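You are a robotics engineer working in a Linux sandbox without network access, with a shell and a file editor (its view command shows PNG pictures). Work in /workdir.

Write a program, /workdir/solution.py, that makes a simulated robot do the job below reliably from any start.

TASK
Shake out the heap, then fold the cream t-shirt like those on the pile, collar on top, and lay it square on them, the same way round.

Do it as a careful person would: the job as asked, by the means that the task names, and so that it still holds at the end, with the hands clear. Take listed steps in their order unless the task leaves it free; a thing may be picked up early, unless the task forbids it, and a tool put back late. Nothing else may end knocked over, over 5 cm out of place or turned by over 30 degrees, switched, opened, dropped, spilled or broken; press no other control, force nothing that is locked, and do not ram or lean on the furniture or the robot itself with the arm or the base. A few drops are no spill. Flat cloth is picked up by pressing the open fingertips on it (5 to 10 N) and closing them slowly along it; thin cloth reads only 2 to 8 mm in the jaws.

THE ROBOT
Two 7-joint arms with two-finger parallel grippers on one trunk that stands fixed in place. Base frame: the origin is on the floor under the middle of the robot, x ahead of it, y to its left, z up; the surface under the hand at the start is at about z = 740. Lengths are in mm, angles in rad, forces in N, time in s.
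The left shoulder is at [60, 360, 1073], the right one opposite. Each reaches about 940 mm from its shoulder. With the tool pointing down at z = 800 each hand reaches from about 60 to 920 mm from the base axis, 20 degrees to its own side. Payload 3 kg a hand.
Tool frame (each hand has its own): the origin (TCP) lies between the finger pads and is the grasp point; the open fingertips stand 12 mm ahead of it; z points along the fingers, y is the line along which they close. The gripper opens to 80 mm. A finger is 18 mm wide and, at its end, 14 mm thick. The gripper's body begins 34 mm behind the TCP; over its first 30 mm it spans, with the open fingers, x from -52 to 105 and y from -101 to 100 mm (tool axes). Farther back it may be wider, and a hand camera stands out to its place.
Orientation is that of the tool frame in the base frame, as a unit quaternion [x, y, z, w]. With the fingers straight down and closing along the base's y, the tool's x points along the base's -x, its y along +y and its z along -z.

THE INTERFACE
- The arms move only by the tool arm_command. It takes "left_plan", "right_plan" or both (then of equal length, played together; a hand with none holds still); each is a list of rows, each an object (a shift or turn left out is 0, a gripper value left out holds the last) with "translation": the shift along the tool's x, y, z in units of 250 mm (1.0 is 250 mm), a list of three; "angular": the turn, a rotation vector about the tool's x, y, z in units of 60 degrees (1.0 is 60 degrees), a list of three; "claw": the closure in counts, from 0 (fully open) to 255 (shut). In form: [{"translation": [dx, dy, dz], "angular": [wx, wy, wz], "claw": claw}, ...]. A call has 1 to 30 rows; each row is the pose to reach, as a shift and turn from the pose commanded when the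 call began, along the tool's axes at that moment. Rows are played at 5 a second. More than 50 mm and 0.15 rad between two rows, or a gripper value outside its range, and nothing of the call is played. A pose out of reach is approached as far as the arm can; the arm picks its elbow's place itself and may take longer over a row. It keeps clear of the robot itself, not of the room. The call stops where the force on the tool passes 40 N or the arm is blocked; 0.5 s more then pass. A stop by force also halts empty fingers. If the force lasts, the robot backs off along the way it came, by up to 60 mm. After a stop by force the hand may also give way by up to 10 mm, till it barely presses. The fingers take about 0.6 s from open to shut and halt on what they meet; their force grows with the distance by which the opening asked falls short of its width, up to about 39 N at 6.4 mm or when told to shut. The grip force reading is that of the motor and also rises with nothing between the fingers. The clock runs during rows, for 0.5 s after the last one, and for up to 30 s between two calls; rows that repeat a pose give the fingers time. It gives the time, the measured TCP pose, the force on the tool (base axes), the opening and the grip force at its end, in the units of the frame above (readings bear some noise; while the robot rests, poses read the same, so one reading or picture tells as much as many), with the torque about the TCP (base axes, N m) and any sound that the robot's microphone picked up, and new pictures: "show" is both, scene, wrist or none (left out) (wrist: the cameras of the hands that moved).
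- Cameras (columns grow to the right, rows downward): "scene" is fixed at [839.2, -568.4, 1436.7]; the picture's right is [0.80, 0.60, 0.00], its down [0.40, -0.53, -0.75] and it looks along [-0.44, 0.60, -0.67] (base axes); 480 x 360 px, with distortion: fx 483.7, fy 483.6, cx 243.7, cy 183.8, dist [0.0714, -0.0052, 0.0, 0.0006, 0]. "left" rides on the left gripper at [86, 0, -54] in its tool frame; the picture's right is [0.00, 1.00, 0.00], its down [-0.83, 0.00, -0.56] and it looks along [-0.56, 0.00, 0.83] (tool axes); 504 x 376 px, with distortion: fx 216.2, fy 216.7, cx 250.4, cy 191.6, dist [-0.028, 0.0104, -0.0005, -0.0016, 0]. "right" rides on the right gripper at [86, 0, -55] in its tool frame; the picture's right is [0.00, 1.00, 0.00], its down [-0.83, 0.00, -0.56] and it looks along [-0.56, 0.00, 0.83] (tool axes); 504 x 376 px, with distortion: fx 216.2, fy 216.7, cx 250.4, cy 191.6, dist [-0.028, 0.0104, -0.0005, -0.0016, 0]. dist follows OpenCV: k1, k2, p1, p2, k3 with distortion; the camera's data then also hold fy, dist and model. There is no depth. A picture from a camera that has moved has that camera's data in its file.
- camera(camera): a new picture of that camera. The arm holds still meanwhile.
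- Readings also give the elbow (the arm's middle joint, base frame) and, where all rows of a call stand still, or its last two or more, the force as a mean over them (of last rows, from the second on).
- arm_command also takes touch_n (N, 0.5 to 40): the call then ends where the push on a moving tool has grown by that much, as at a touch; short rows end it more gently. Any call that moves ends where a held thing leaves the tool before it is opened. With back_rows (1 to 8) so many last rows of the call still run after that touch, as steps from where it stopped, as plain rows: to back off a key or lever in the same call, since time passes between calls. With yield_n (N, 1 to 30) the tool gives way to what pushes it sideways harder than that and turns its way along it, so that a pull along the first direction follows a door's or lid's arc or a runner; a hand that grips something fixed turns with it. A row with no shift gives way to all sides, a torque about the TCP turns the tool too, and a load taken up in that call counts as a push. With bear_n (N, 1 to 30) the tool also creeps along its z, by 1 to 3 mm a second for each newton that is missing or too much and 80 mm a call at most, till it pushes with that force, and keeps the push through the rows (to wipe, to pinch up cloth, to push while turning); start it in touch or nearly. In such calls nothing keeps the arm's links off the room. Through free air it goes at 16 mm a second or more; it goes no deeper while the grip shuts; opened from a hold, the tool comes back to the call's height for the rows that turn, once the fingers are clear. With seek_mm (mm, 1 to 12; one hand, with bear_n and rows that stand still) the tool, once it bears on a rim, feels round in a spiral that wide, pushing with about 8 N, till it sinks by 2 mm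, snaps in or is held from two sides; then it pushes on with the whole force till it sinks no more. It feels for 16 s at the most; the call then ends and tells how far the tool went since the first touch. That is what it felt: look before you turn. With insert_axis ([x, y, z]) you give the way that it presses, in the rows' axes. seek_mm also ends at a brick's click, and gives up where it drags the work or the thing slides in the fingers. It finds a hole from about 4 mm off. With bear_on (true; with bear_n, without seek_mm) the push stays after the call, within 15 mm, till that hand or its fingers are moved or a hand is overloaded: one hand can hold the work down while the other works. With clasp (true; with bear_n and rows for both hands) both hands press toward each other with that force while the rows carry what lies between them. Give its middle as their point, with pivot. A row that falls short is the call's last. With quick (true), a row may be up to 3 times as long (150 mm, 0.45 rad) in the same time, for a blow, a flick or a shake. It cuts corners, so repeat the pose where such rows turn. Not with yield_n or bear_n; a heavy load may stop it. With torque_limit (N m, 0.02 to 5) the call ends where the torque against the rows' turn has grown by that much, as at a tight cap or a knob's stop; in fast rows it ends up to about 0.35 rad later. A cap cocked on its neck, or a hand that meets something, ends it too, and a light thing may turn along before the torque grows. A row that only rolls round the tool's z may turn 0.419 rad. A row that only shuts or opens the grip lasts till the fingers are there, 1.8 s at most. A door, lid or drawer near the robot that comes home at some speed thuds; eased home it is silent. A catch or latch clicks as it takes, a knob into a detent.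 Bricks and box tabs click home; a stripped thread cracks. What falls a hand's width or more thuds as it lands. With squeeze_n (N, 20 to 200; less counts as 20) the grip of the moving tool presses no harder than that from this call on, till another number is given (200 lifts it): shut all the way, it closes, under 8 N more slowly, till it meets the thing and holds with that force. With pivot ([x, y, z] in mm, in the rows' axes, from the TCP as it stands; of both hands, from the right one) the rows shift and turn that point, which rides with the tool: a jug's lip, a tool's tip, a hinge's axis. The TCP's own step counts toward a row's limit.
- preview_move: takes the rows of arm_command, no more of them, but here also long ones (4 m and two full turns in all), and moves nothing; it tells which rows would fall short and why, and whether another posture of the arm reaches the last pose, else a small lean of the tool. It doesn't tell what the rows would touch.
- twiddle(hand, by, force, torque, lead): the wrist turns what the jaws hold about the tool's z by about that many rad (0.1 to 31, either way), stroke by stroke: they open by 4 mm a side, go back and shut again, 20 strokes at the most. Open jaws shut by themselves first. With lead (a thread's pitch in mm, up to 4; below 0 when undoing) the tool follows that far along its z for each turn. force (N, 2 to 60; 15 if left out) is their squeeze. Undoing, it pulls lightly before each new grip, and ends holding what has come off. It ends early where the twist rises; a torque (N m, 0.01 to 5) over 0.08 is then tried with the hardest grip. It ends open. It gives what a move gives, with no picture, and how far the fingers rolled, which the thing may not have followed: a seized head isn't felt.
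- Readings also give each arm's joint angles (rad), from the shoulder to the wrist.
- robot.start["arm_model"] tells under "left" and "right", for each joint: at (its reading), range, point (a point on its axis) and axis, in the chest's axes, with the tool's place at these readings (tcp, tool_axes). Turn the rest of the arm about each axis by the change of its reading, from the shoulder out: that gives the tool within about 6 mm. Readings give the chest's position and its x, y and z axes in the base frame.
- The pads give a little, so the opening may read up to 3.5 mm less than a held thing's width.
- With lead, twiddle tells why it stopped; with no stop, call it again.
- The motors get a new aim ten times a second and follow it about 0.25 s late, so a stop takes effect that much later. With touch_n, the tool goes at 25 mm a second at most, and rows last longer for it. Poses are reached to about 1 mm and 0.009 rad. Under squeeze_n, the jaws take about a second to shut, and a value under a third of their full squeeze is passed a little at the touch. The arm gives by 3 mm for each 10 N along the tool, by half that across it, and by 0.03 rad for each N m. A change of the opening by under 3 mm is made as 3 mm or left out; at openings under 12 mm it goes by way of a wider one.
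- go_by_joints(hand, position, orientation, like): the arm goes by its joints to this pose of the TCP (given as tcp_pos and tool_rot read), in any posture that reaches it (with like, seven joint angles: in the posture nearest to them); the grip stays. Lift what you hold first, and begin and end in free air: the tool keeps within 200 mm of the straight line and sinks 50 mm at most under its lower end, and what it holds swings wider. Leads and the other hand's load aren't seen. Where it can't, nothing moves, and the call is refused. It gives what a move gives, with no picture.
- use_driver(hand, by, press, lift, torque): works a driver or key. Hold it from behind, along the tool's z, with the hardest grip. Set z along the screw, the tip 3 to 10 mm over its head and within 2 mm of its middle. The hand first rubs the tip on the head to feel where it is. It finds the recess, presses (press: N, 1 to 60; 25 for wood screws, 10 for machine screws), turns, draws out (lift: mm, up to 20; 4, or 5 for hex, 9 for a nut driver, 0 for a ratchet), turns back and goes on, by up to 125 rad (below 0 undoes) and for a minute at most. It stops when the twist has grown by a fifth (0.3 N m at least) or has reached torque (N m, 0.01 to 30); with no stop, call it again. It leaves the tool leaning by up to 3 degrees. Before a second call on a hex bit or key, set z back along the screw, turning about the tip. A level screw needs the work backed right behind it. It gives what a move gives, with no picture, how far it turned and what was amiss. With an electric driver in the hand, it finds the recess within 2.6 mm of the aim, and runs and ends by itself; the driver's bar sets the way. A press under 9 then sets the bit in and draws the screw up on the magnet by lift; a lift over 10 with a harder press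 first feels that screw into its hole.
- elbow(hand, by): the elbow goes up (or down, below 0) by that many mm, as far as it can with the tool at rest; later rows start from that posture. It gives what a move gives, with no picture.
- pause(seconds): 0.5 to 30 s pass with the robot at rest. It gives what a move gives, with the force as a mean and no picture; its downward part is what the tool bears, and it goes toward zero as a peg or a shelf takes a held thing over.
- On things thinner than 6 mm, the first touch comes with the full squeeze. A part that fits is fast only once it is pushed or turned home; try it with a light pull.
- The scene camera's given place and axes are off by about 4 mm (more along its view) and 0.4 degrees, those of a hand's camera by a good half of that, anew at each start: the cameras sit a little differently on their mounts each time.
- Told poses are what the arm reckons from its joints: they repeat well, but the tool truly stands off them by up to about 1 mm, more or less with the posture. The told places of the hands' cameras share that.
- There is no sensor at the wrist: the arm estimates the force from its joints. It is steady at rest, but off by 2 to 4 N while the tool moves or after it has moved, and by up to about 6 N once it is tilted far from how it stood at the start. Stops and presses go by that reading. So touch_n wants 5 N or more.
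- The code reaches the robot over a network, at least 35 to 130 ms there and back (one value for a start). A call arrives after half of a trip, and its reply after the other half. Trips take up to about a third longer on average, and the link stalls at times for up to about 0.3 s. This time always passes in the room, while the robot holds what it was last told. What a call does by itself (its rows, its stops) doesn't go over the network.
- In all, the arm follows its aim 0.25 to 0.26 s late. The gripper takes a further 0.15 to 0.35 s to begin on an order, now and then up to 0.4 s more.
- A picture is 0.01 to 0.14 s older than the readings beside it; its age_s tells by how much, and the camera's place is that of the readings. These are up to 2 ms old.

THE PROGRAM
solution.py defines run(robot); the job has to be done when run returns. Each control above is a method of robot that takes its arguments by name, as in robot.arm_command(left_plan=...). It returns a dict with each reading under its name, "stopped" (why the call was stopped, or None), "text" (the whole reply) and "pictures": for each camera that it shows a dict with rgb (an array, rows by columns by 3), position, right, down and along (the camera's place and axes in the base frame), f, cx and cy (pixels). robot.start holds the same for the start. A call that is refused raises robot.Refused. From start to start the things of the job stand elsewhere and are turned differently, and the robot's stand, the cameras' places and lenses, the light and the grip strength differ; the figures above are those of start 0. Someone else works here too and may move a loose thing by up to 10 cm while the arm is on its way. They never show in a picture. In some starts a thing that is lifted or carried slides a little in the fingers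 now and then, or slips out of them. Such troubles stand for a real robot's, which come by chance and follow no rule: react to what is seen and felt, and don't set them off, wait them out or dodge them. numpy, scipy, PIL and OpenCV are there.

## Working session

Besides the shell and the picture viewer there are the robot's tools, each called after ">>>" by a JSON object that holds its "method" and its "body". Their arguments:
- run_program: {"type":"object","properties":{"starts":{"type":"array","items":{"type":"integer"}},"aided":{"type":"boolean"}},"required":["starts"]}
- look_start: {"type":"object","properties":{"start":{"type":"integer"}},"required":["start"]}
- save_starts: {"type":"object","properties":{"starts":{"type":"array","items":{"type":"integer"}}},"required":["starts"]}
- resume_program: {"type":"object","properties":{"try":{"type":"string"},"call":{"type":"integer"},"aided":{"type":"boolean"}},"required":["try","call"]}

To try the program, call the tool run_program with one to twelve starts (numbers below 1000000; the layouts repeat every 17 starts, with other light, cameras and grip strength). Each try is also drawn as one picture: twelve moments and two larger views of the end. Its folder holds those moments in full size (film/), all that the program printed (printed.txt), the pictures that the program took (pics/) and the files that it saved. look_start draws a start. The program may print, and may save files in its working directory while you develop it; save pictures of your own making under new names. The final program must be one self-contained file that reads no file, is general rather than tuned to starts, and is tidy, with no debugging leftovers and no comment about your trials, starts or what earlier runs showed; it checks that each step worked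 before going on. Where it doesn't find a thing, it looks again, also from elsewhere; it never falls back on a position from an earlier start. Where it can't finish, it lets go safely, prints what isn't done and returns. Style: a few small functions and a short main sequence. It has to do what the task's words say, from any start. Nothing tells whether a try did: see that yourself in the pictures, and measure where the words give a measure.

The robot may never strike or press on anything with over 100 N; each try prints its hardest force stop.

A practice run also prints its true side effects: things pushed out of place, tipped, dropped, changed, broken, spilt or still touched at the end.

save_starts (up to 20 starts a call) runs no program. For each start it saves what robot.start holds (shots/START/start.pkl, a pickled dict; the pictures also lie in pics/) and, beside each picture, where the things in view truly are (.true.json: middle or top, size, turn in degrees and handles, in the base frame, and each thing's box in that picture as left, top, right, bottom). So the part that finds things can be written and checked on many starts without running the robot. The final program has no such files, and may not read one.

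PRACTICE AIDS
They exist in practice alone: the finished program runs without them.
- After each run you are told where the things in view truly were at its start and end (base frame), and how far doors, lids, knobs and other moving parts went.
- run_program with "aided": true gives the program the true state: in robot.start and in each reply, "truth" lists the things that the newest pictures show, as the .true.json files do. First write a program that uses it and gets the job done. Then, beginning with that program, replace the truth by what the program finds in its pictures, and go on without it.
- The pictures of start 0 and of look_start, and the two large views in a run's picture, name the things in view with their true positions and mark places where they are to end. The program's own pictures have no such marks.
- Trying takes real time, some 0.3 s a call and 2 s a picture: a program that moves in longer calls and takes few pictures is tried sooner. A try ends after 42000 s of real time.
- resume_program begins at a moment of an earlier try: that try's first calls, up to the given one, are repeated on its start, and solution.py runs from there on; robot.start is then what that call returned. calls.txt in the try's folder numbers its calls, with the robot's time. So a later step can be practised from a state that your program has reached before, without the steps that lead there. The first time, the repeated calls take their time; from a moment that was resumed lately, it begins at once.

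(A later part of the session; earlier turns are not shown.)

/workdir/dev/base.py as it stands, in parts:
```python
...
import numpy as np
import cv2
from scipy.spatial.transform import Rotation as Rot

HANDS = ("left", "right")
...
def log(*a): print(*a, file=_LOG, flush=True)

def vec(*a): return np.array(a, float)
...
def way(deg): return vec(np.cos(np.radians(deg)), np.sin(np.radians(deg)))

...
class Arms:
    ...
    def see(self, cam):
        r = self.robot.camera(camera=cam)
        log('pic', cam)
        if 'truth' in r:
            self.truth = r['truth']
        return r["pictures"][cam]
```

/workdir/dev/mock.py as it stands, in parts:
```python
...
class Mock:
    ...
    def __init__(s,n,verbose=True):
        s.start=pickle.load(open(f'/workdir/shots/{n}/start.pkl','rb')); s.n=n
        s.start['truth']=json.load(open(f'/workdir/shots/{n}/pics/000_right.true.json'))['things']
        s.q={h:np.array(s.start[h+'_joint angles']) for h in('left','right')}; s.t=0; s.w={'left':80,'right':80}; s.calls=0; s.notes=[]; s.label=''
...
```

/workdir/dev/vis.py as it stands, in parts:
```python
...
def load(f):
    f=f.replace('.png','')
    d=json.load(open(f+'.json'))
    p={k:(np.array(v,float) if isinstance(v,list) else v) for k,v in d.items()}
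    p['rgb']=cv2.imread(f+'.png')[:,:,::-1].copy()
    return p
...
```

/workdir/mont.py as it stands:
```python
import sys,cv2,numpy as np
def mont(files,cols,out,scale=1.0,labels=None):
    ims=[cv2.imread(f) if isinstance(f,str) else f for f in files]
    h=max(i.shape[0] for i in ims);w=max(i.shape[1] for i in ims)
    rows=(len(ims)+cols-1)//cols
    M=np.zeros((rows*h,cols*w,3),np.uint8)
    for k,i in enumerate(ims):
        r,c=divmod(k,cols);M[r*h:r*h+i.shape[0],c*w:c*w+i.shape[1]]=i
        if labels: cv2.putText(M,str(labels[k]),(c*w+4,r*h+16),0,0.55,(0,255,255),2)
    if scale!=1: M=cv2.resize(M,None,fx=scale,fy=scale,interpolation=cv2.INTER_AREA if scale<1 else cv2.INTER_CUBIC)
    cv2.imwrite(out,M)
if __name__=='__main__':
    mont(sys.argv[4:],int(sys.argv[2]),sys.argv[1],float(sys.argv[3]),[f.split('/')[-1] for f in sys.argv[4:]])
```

View /tmp/a.png

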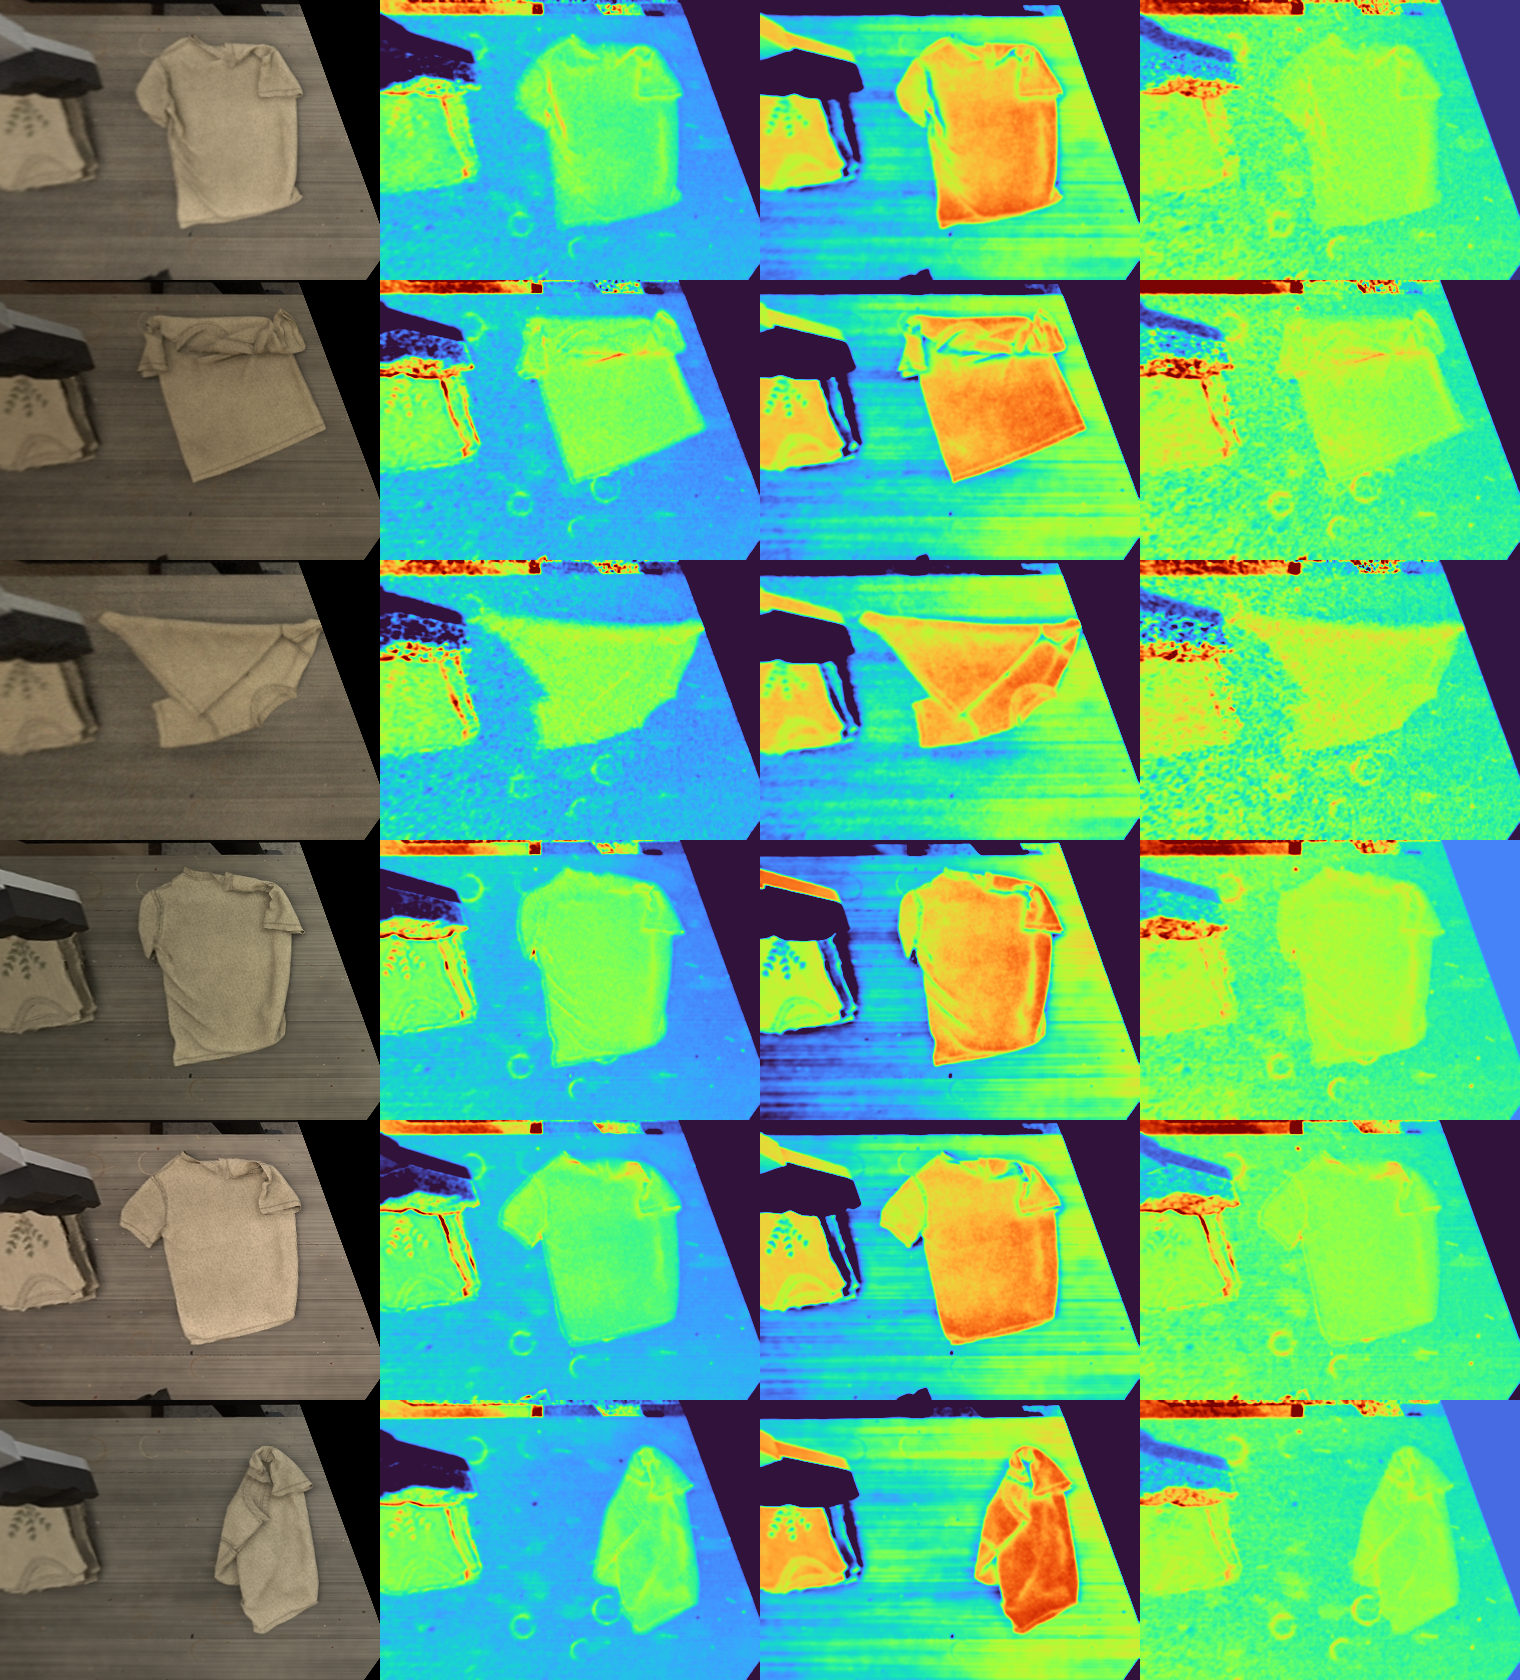

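```bash
cd /workdir; cat > dev/see.py <<'EOF'


TABLE = 740.0
CELL = 2.0
GRID = np.stack(np.meshgrid(np.arange(200, 940, CELL), np.arange(-800, 760, CELL), indexing="ij"), -1)
SHOULDER = np.array([[0, 16], [30, 12], [57, 0], [72, 12], [160, 54], [215, 86], [270, 125]], float)


def project(pic, points):
    d = np.asarray(points, float) - pic["position"]
    depth = d @ pic["along"]
    x, y = (d @ pic[k] / np.maximum(depth, 1) for k in ("right", "down"))
    k1, k2, p1, p2, k3 = pic["dist"]
    r = np.minimum(x * x + y * y, 3)
    s = 1 + k1 * r + k2 * r * r + k3 * r ** 3
    u = pic["f"] * (x * s + 2 * p1 * x * y + p2 * (r + 2 * x * x)) + pic["cx"]
    v = pic["fy"] * (y * s + p1 * (r + 2 * y * y) + 2 * p2 * x * y) + pic["cy"]
    return np.where((depth > 20)[..., None], np.stack([u, v], -1), -99).astype(np.float32)


def disc(mm):
    return cv2.getStructuringElement(cv2.MORPH_ELLIPSE, (int(mm / CELL) | 1,) * 2)


def blur(image, weight, mm):
    small = [cv2.resize(a.astype(np.float32), None, fx=0.2, fy=0.2, interpolation=cv2.INTER_AREA) for a in (image * weight, weight)]
    top, bottom = (cv2.GaussianBlur(a, (0, 0), mm / CELL / 5) for a in small)
    return cv2.resize(top / (bottom + 1e-6), image.shape[::-1])


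def top_view(pic, z=TABLE + 4):
    uv = project(pic, np.dstack([GRID, np.full(GRID.shape[:2], z)]))
    rgb = cv2.remap(pic["rgb"], uv, None, cv2.INTER_LINEAR).astype(np.float32)
    height, width = pic["rgb"].shape[:2]
    inside = (uv > 2).all(-1) & (uv < [width - 3, height - 3]).all(-1)
    tone = np.log(cv2.GaussianBlur(rgb, (0, 0), 0.8) + 2)
    return tone.mean(-1), tone[..., :2].mean(-1) - tone[..., 2], inside


def cloth_score(pic, z=TABLE + 4):
    light, yellow, inside = top_view(pic, z)
    near = inside & (GRID[..., 0] > 340) & (np.linalg.norm(GRID - pic["position"][:2], axis=-1) < 600)
    near &= light > np.median(light[near]) - 0.6
    soft = blur(yellow, inside, 5)
    counts, edges = np.histogram(soft[near], np.arange(-0.2, 0.8, 0.005))
    counts = np.convolve(counts, np.hanning(9), "same")
    plain = edges[np.argmax(counts[:-22] * np.sqrt(counts[22:] + 0.05 * counts.max()))]
    bare = inside & (abs(soft - plain) < 0.04) & (light > np.median(light[near]) - 0.6)
    tint = np.clip((yellow - blur(yellow, bare, 90)) / 0.11, -0.5, 1.3)
    shine = np.clip((light - blur(light, bare, 50)) / 0.45, -0.3, 1.0)
    return np.where(inside, np.minimum((tint + shine) / 2, tint + 0.35), 0), inside
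EOF
cat > /tmp/t2.py <<'EOF'
import sys,time; sys.path.insert(0,'/workdir/dev'); sys.path.insert(0,'/workdir')
import vis; from vis import *; from mont import mont
exec(open('/workdir/dev/see.py').read())
ims=[]
for n in (14,31,48,65,82,99,116,133,150,167,184,201):
  for c,k in (('left',1),('right',2)):
    f=sorted(glob.glob(f'/workdir/runs/015_start{n}/pics/*_{c}.png'))[k]
    t=time.time(); s,ins=cloth_score(load(f)); dt=time.time()-t
    g=lambda a,lo,hi: cv2.applyColorMap(np.clip((a-lo)/(hi-lo)*255,0,255).astype(np.uint8),cv2.COLORMAP_TURBO)
    ims+=[g(s,-.3,1.3)]
print(dt)
mont(ims,4,'/tmp/a.png',0.55)
EOF
python3 /tmp/t2.py
```

```text
0.07108902931213379
```

View /tmp/a.png

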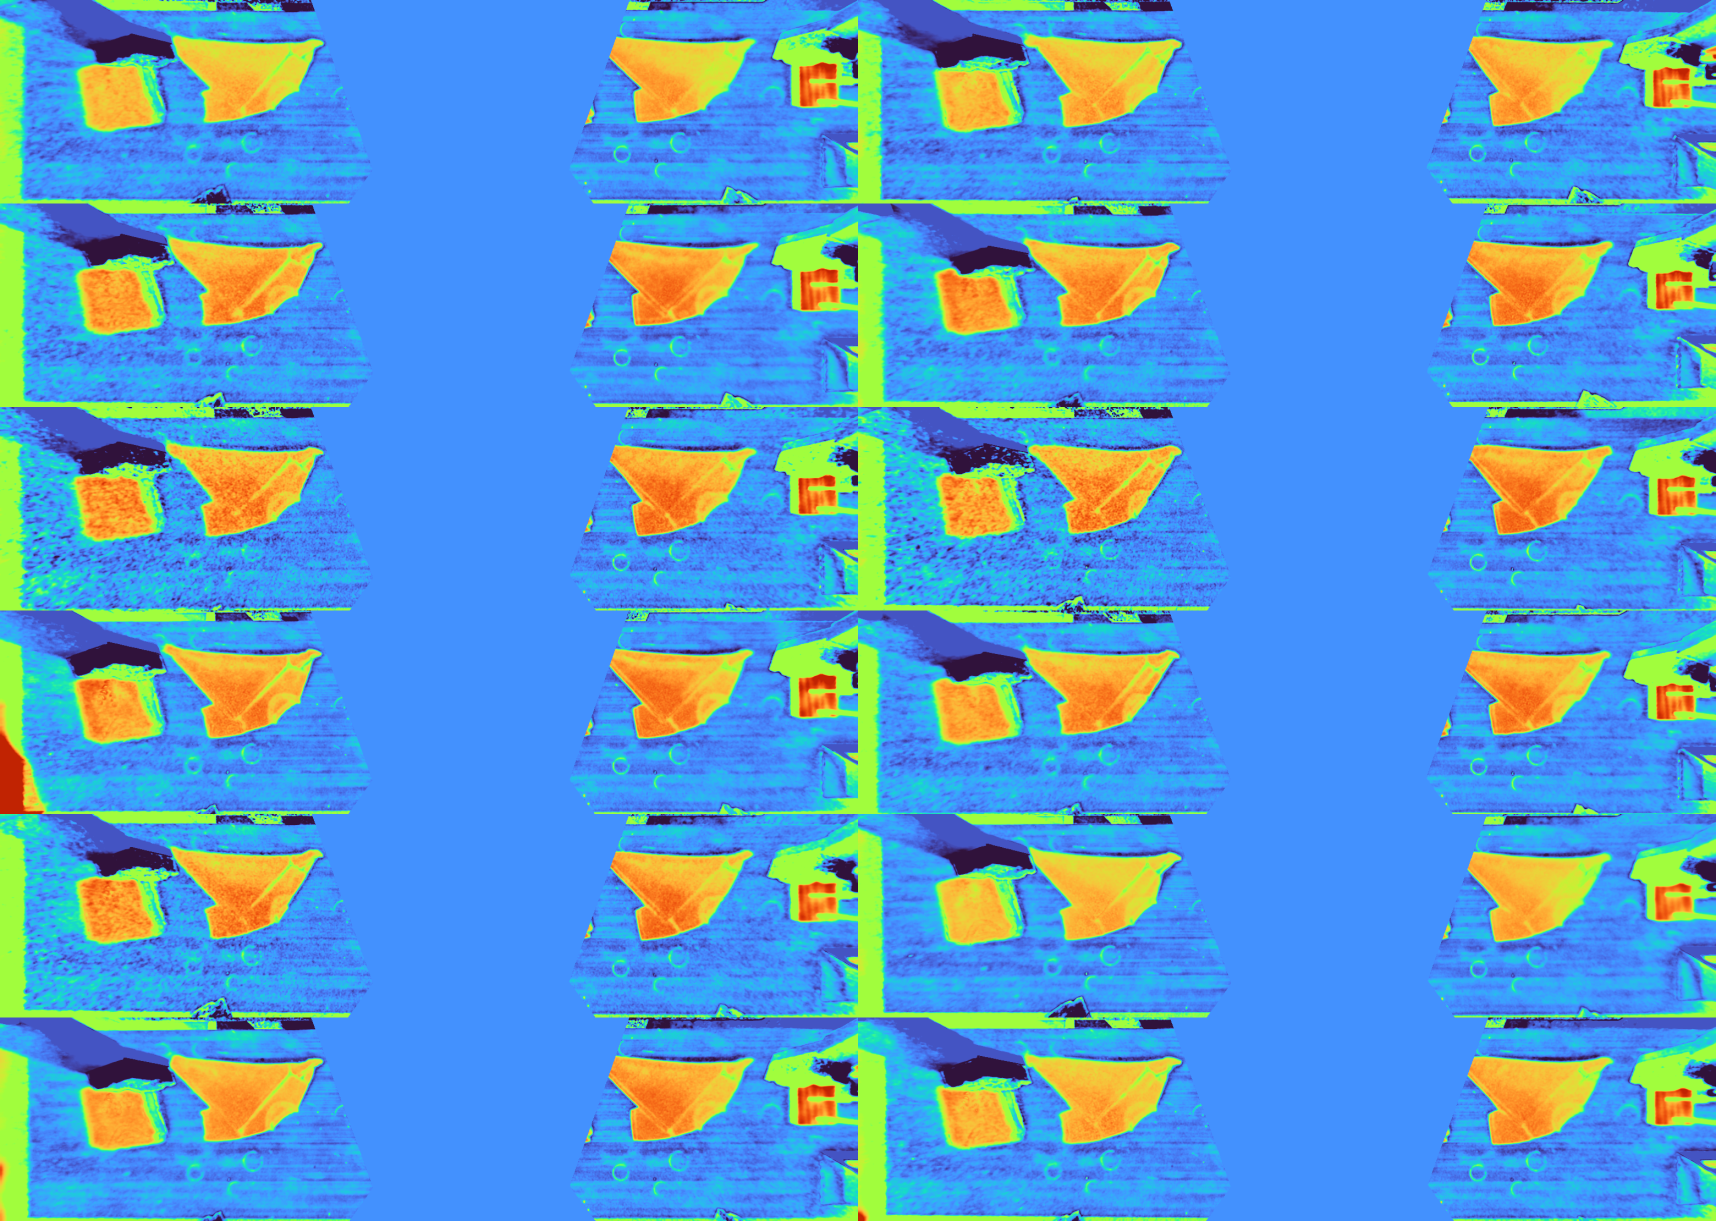

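>>> {"method": "save_starts", "body": {"starts": [21,38]}}

```text
shots/21: start.pkl, pics/000_scene.true.json, pics/000_right.true.json, pics/000_left.true.json
shots/38: start.pkl, pics/000_scene.true.json, pics/000_right.true.json, pics/000_left.true.json
```

```bash
cd /workdir; cat > /tmp/t3.py <<'EOF'
import sys,time; sys.path.insert(0,'/workdir/dev'); sys.path.insert(0,'/workdir')
from vis import *
F=sorted(glob.glob('/workdir/shots/*/pics/000_left.png')+glob.glob('/workdir/shots/*/pics/000_right.png'))
A=np.stack([cv2.imread(f) for f in F]).astype(np.float32)
m=np.percentile(A,20,axis=0)
im=cv2.resize(np.clip(m*2,0,255).astype(np.uint8),None,fx=2,fy=2)
for x in range(0,504,50): cv2.putText(im,str(x),(2*x,12),0,.4,(0,255,255)); cv2.line(im,(2*x,0),(2*x,752),(0,120,120))
for y in range(0,376,50): cv2.putText(im,str(y),(0,2*y),0,.4,(0,255,255)); cv2.line(im,(0,2*y),(1008,2*y),(0,120,120))
cv2.imwrite('/tmp/a.png',im)
import pickle
for n in range(0,17,2):
    p=pickle.load(open(f'/workdir/shots/{n}/start.pkl','rb'))['pictures']['left']; print({k:v for k,v in p.items() if k in('f','fy','cx','cy','width')},p['rgb'].shape)
EOF
python3 /tmp/t3.py
```

```text
{'f': 216.2, 'cx': 250.4, 'cy': 191.6, 'fy': 216.7} (376, 504, 3)
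{'f': 216.2, 'cx': 250.4, 'cy': 191.6, 'fy': 216.7} (376, 504, 3)
{'f': 216.2, 'cx': 250.4, 'cy': 191.6, 'fy': 216.7} (376, 504, 3)
{'f': 216.2, 'cx': 250.4, 'cy': 191.6, 'fy': 216.7} (376, 504, 3)
{'f': 216.2, 'cx': 250.4, 'cy': 191.6, 'fy': 216.7} (376, 504, 3)
{'f': 216.2, 'cx': 250.4, 'cy': 191.6, 'fy': 216.7} (376, 504, 3)
{'f': 216.2, 'cx': 250.4, 'cy': 191.6, 'fy': 216.7} (376, 504, 3)
{'f': 216.2, 'cx': 250.4, 'cy': 191.6, 'fy': 216.7} (376, 504, 3)
{'f': 216.2, 'cx': 250.4, 'cy': 191.6, 'fy': 216.7} (376, 504, 3)
```

View /tmp/a.png

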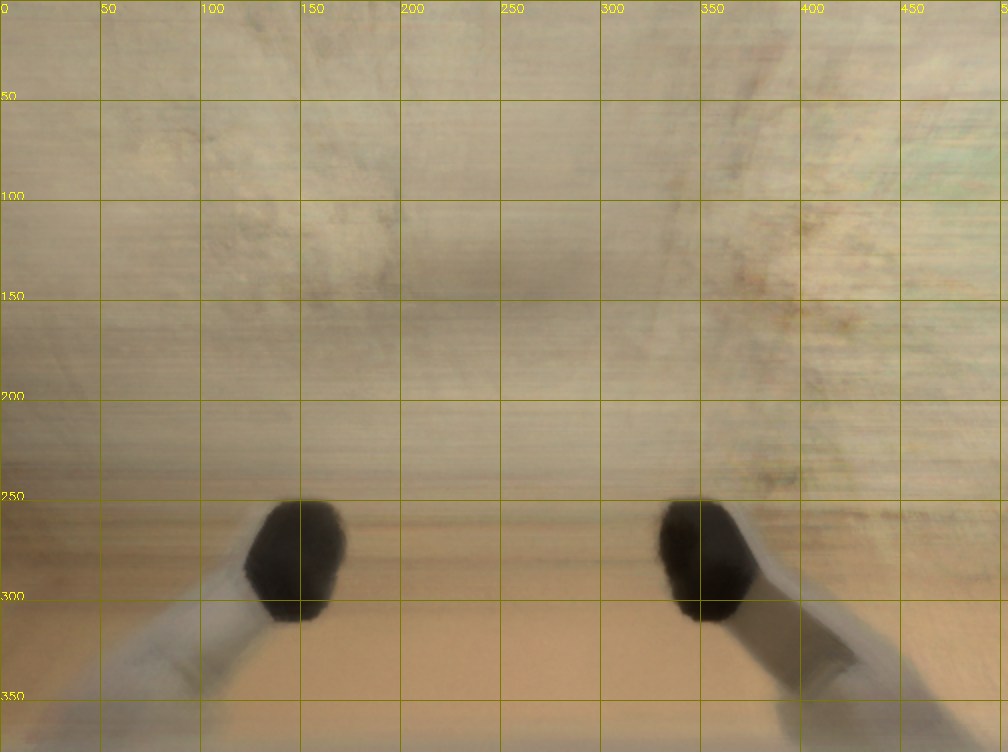

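```bash
cd /workdir; python3 - <<'EOF'
s=open('dev/see.py').read()
s=s.replace('''    inside = (uv > 2).all(-1) & (uv < [width - 3, height - 3]).all(-1)
''','''    fingers = (uv[..., 1] > 0.645 * height) & (abs(uv[..., 0] - width / 2) > 0.135 * width)
    inside = (uv > 2).all(-1) & (uv < [width - 3, 0.94 * height]).all(-1) & ~fingers
''')
s=s.replace('''    bare = inside & (abs''','''    bare = inside & (abs''').replace("(bottom + 1e-6)","(bottom + 1e-9)")
s+='''

def cloth_map(pics, z=TABLE + 4):
    total, weight = 0, 1e-9
    for pic in pics:
        score, inside = cloth_score(pic, z)
        w = inside / (1 + (np.linalg.norm(GRID - pic["position"][:2], axis=-1) / 350) ** 4)
        total, weight = total + score * w, weight + w
    return total / weight


def cell(p):
    return np.moveaxis((np.asarray(p, float)[..., :2] - GRID[0, 0]) / CELL, -1, 0)


def sample(image, points):
    return ndimage.map_coordinates(image, cell(points), order=1, mode="nearest")


def blob(score, near):
    mask = cv2.morphologyEx((score > 0.5).astype(np.uint8), cv2.MORPH_OPEN, disc(10))
    labels, n = ndimage.label(mask)
    weight = np.exp(-(np.linalg.norm(GRID - near, axis=-1) / 200) ** 2)
    best = np.argmax(np.bincount(labels.ravel(), (weight * mask).ravel()))
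    return ndimage.binary_fill_holes((labels == best) & (mask > 0))


def distance(mask):
    inner, outer = (cv2.distanceTransform(m.astype(np.uint8), cv2.DIST_L2, 5) for m in (mask, ~mask))
    return cv2.GaussianBlur((outer - inner) * CELL, (0, 0), 1)


def place(points, pose):
    c, s = np.cos(np.radians(pose[..., 2:])), np.sin(np.radians(pose[..., 2:]))
    u, v = np.asarray(points, float).reshape(-1, 2).T
    return np.stack([pose[..., :1] - v * c - u * s, pose[..., 1:2] - v * s + u * c], -1)


def trace(line, step=7):
    along = np.r_[0, np.cumsum(np.linalg.norm(np.diff(line, axis=0), axis=1))]
    at = np.arange(0, along[-1], step)
    return np.stack([np.interp(at, along, c) for c in line.T], 1)


def fit(mask, edge, inner, poses):
    field = distance(mask)

    def cost(pose, cap):
        on = np.minimum(abs(sample(field, place(edge, pose))), cap).mean(-1)
        return on + np.clip(sample(field, place(inner, pose)) + 10, 0, cap).mean(-1)

    best = poses[np.argsort(cost(poses, 25))[:40]]
    rng = np.random.default_rng(0)
    for spread in (8, 6, 4, 3, 2, 1.5, 1):
        trial = np.vstack([best, (best[:, None] + rng.normal(0, spread, (len(best), 12, 3)) * [1, 1, 0.4]).reshape(-1, 3)])
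        best = trial[np.argsort(cost(trial, 12))[:20]]
    return best[0], cost(best[0], 12)


def rim(mask, step=4):
    contour = max(cv2.findContours(mask.astype(np.uint8), cv2.RETR_EXTERNAL, cv2.CHAIN_APPROX_NONE)[0], key=len)
    return GRID[contour[::step, 0, 1], contour[::step, 0, 0]]


def find_collar(mask):
    points = rim(mask)
    poses = np.array([[*(p + 14 * way(a)), a] for p in points for a in range(0, 360, 8)])
    found = []
    for s in (1, -1):
        line = np.vstack([SHOULDER[4:0:-1] * [-1, 1], SHOULDER, [[240, 187]]]) * [s, 1]
        edge = np.vstack([trace(line, 12), trace(line[2:7], 6)])
        found.append((*fit(mask, edge, [[-110, 70], [0, 50], [110, 70], [200 * s, 130]], poses), s))
    return min(found, key=lambda f: f[1])


def edge_along(mask, start, direction, limit=600):
    steps = np.arange(0, limit, 1.0)
    out = sample(distance(mask), start + steps[:, None] * direction) > 0
    return start + direction * steps[np.argmax(out)]
'''
open('dev/see.py','w').write(s)
s=open('dev/base.py').read()
if 'ndimage' not in s: open('dev/base.py','w').write(s.replace('import cv2\n','import cv2\nfrom scipy import ndimage\n'))
EOF
cat > dev/lib.py <<'EOF'
import sys,time,os,glob; sys.path.insert(0,'/workdir/dev'); sys.path.insert(0,'/workdir')
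from vis import load,ortho,grid
from mont import mont
_c=os.getcwd(); os.chdir('/tmp')
exec(open('/workdir/dev/base.py').read()); exec(open('/workdir/dev/see.py').read())
os.chdir(_c)
def rgbtop(pic,z=744):
    im=cv2.remap(pic['rgb'],project(pic,np.dstack([GRID,np.full(GRID.shape[:2],z)])),None,cv2.INTER_CUBIC)
    return np.clip(im[...,::-1]*(200/np.percentile(im,98)),0,255).astype(np.uint8).copy()
def dots(im,P,col,r=1):
    for p in np.reshape(P,(-1,2)): cv2.circle(im,tuple(int(round(v)) for v in cell(p)[::-1]),r,col,-1)
def crop(im,x0,x1,y0,y1,s=1):
    a,b=cell([x0,y0]).astype(int),cell([x1,y1]).astype(int); im=im[a[0]:b[0],a[1]:b[1]]
    return cv2.resize(im,None,fx=s,fy=s,interpolation=cv2.INTER_CUBIC)
EOF
cat > /tmp/t2.py <<'EOF'
exec(open('/workdir/dev/lib.py').read())
ims=[]
for n in (14,31,48,65,82,99,116,133,150,167,184,201):
    P=[load(sorted(glob.glob(f'/workdir/runs/015_start{n}/pics/*_{c}.png'))[k]) for c,k in (('left',1),('right',2))]
    t=time.time(); m=blob(cloth_map(P),vec(480,130)); t1=time.time(); pose,c,s=find_collar(m); print(n,pose.round(),round(c,1),s,round(t1-t,2),round(time.time()-t1,2))
    im=rgbtop(P[0]); dots(im,rim(m,1),(255,0,0),0); dots(im,place(np.vstack([SHOULDER,SHOULDER*[-1,1]]),pose),(0,0,255),1)
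    ims.append(crop(im,320,700,-100,400,1.75))
mont(ims,4,'/tmp/a.png')
EOF
python3 /tmp/t2.py
```

```text
14 [562. 243.  41.] 2.0 -1 0.24 0.14
31 [572. 238.  42.] 2.2 -1 0.16 0.14
48 [568. 238.  40.] 1.9 -1 0.16 0.14
65 [570. 236.  40.] 2.2 -1 0.16 0.14
82 [580. 243.  42.] 1.9 -1 0.17 0.21
99 [642. 133.  25.] 4.8 1 0.18 0.13
116 [572. 246.  43.] 1.9 -1 0.16 0.15
133 [626. 142.  26.] 4.4 1 0.17 0.15
150 [553. 253.  46.] 5.1 -1 0.23 0.15
167 [566. 241.  44.] 3.6 -1 0.19 0.16
184 [576. 235.  39.] 1.7 -1 0.17 0.15
201 [577. 235.  42.] 2.2 -1 0.16 0.15
```

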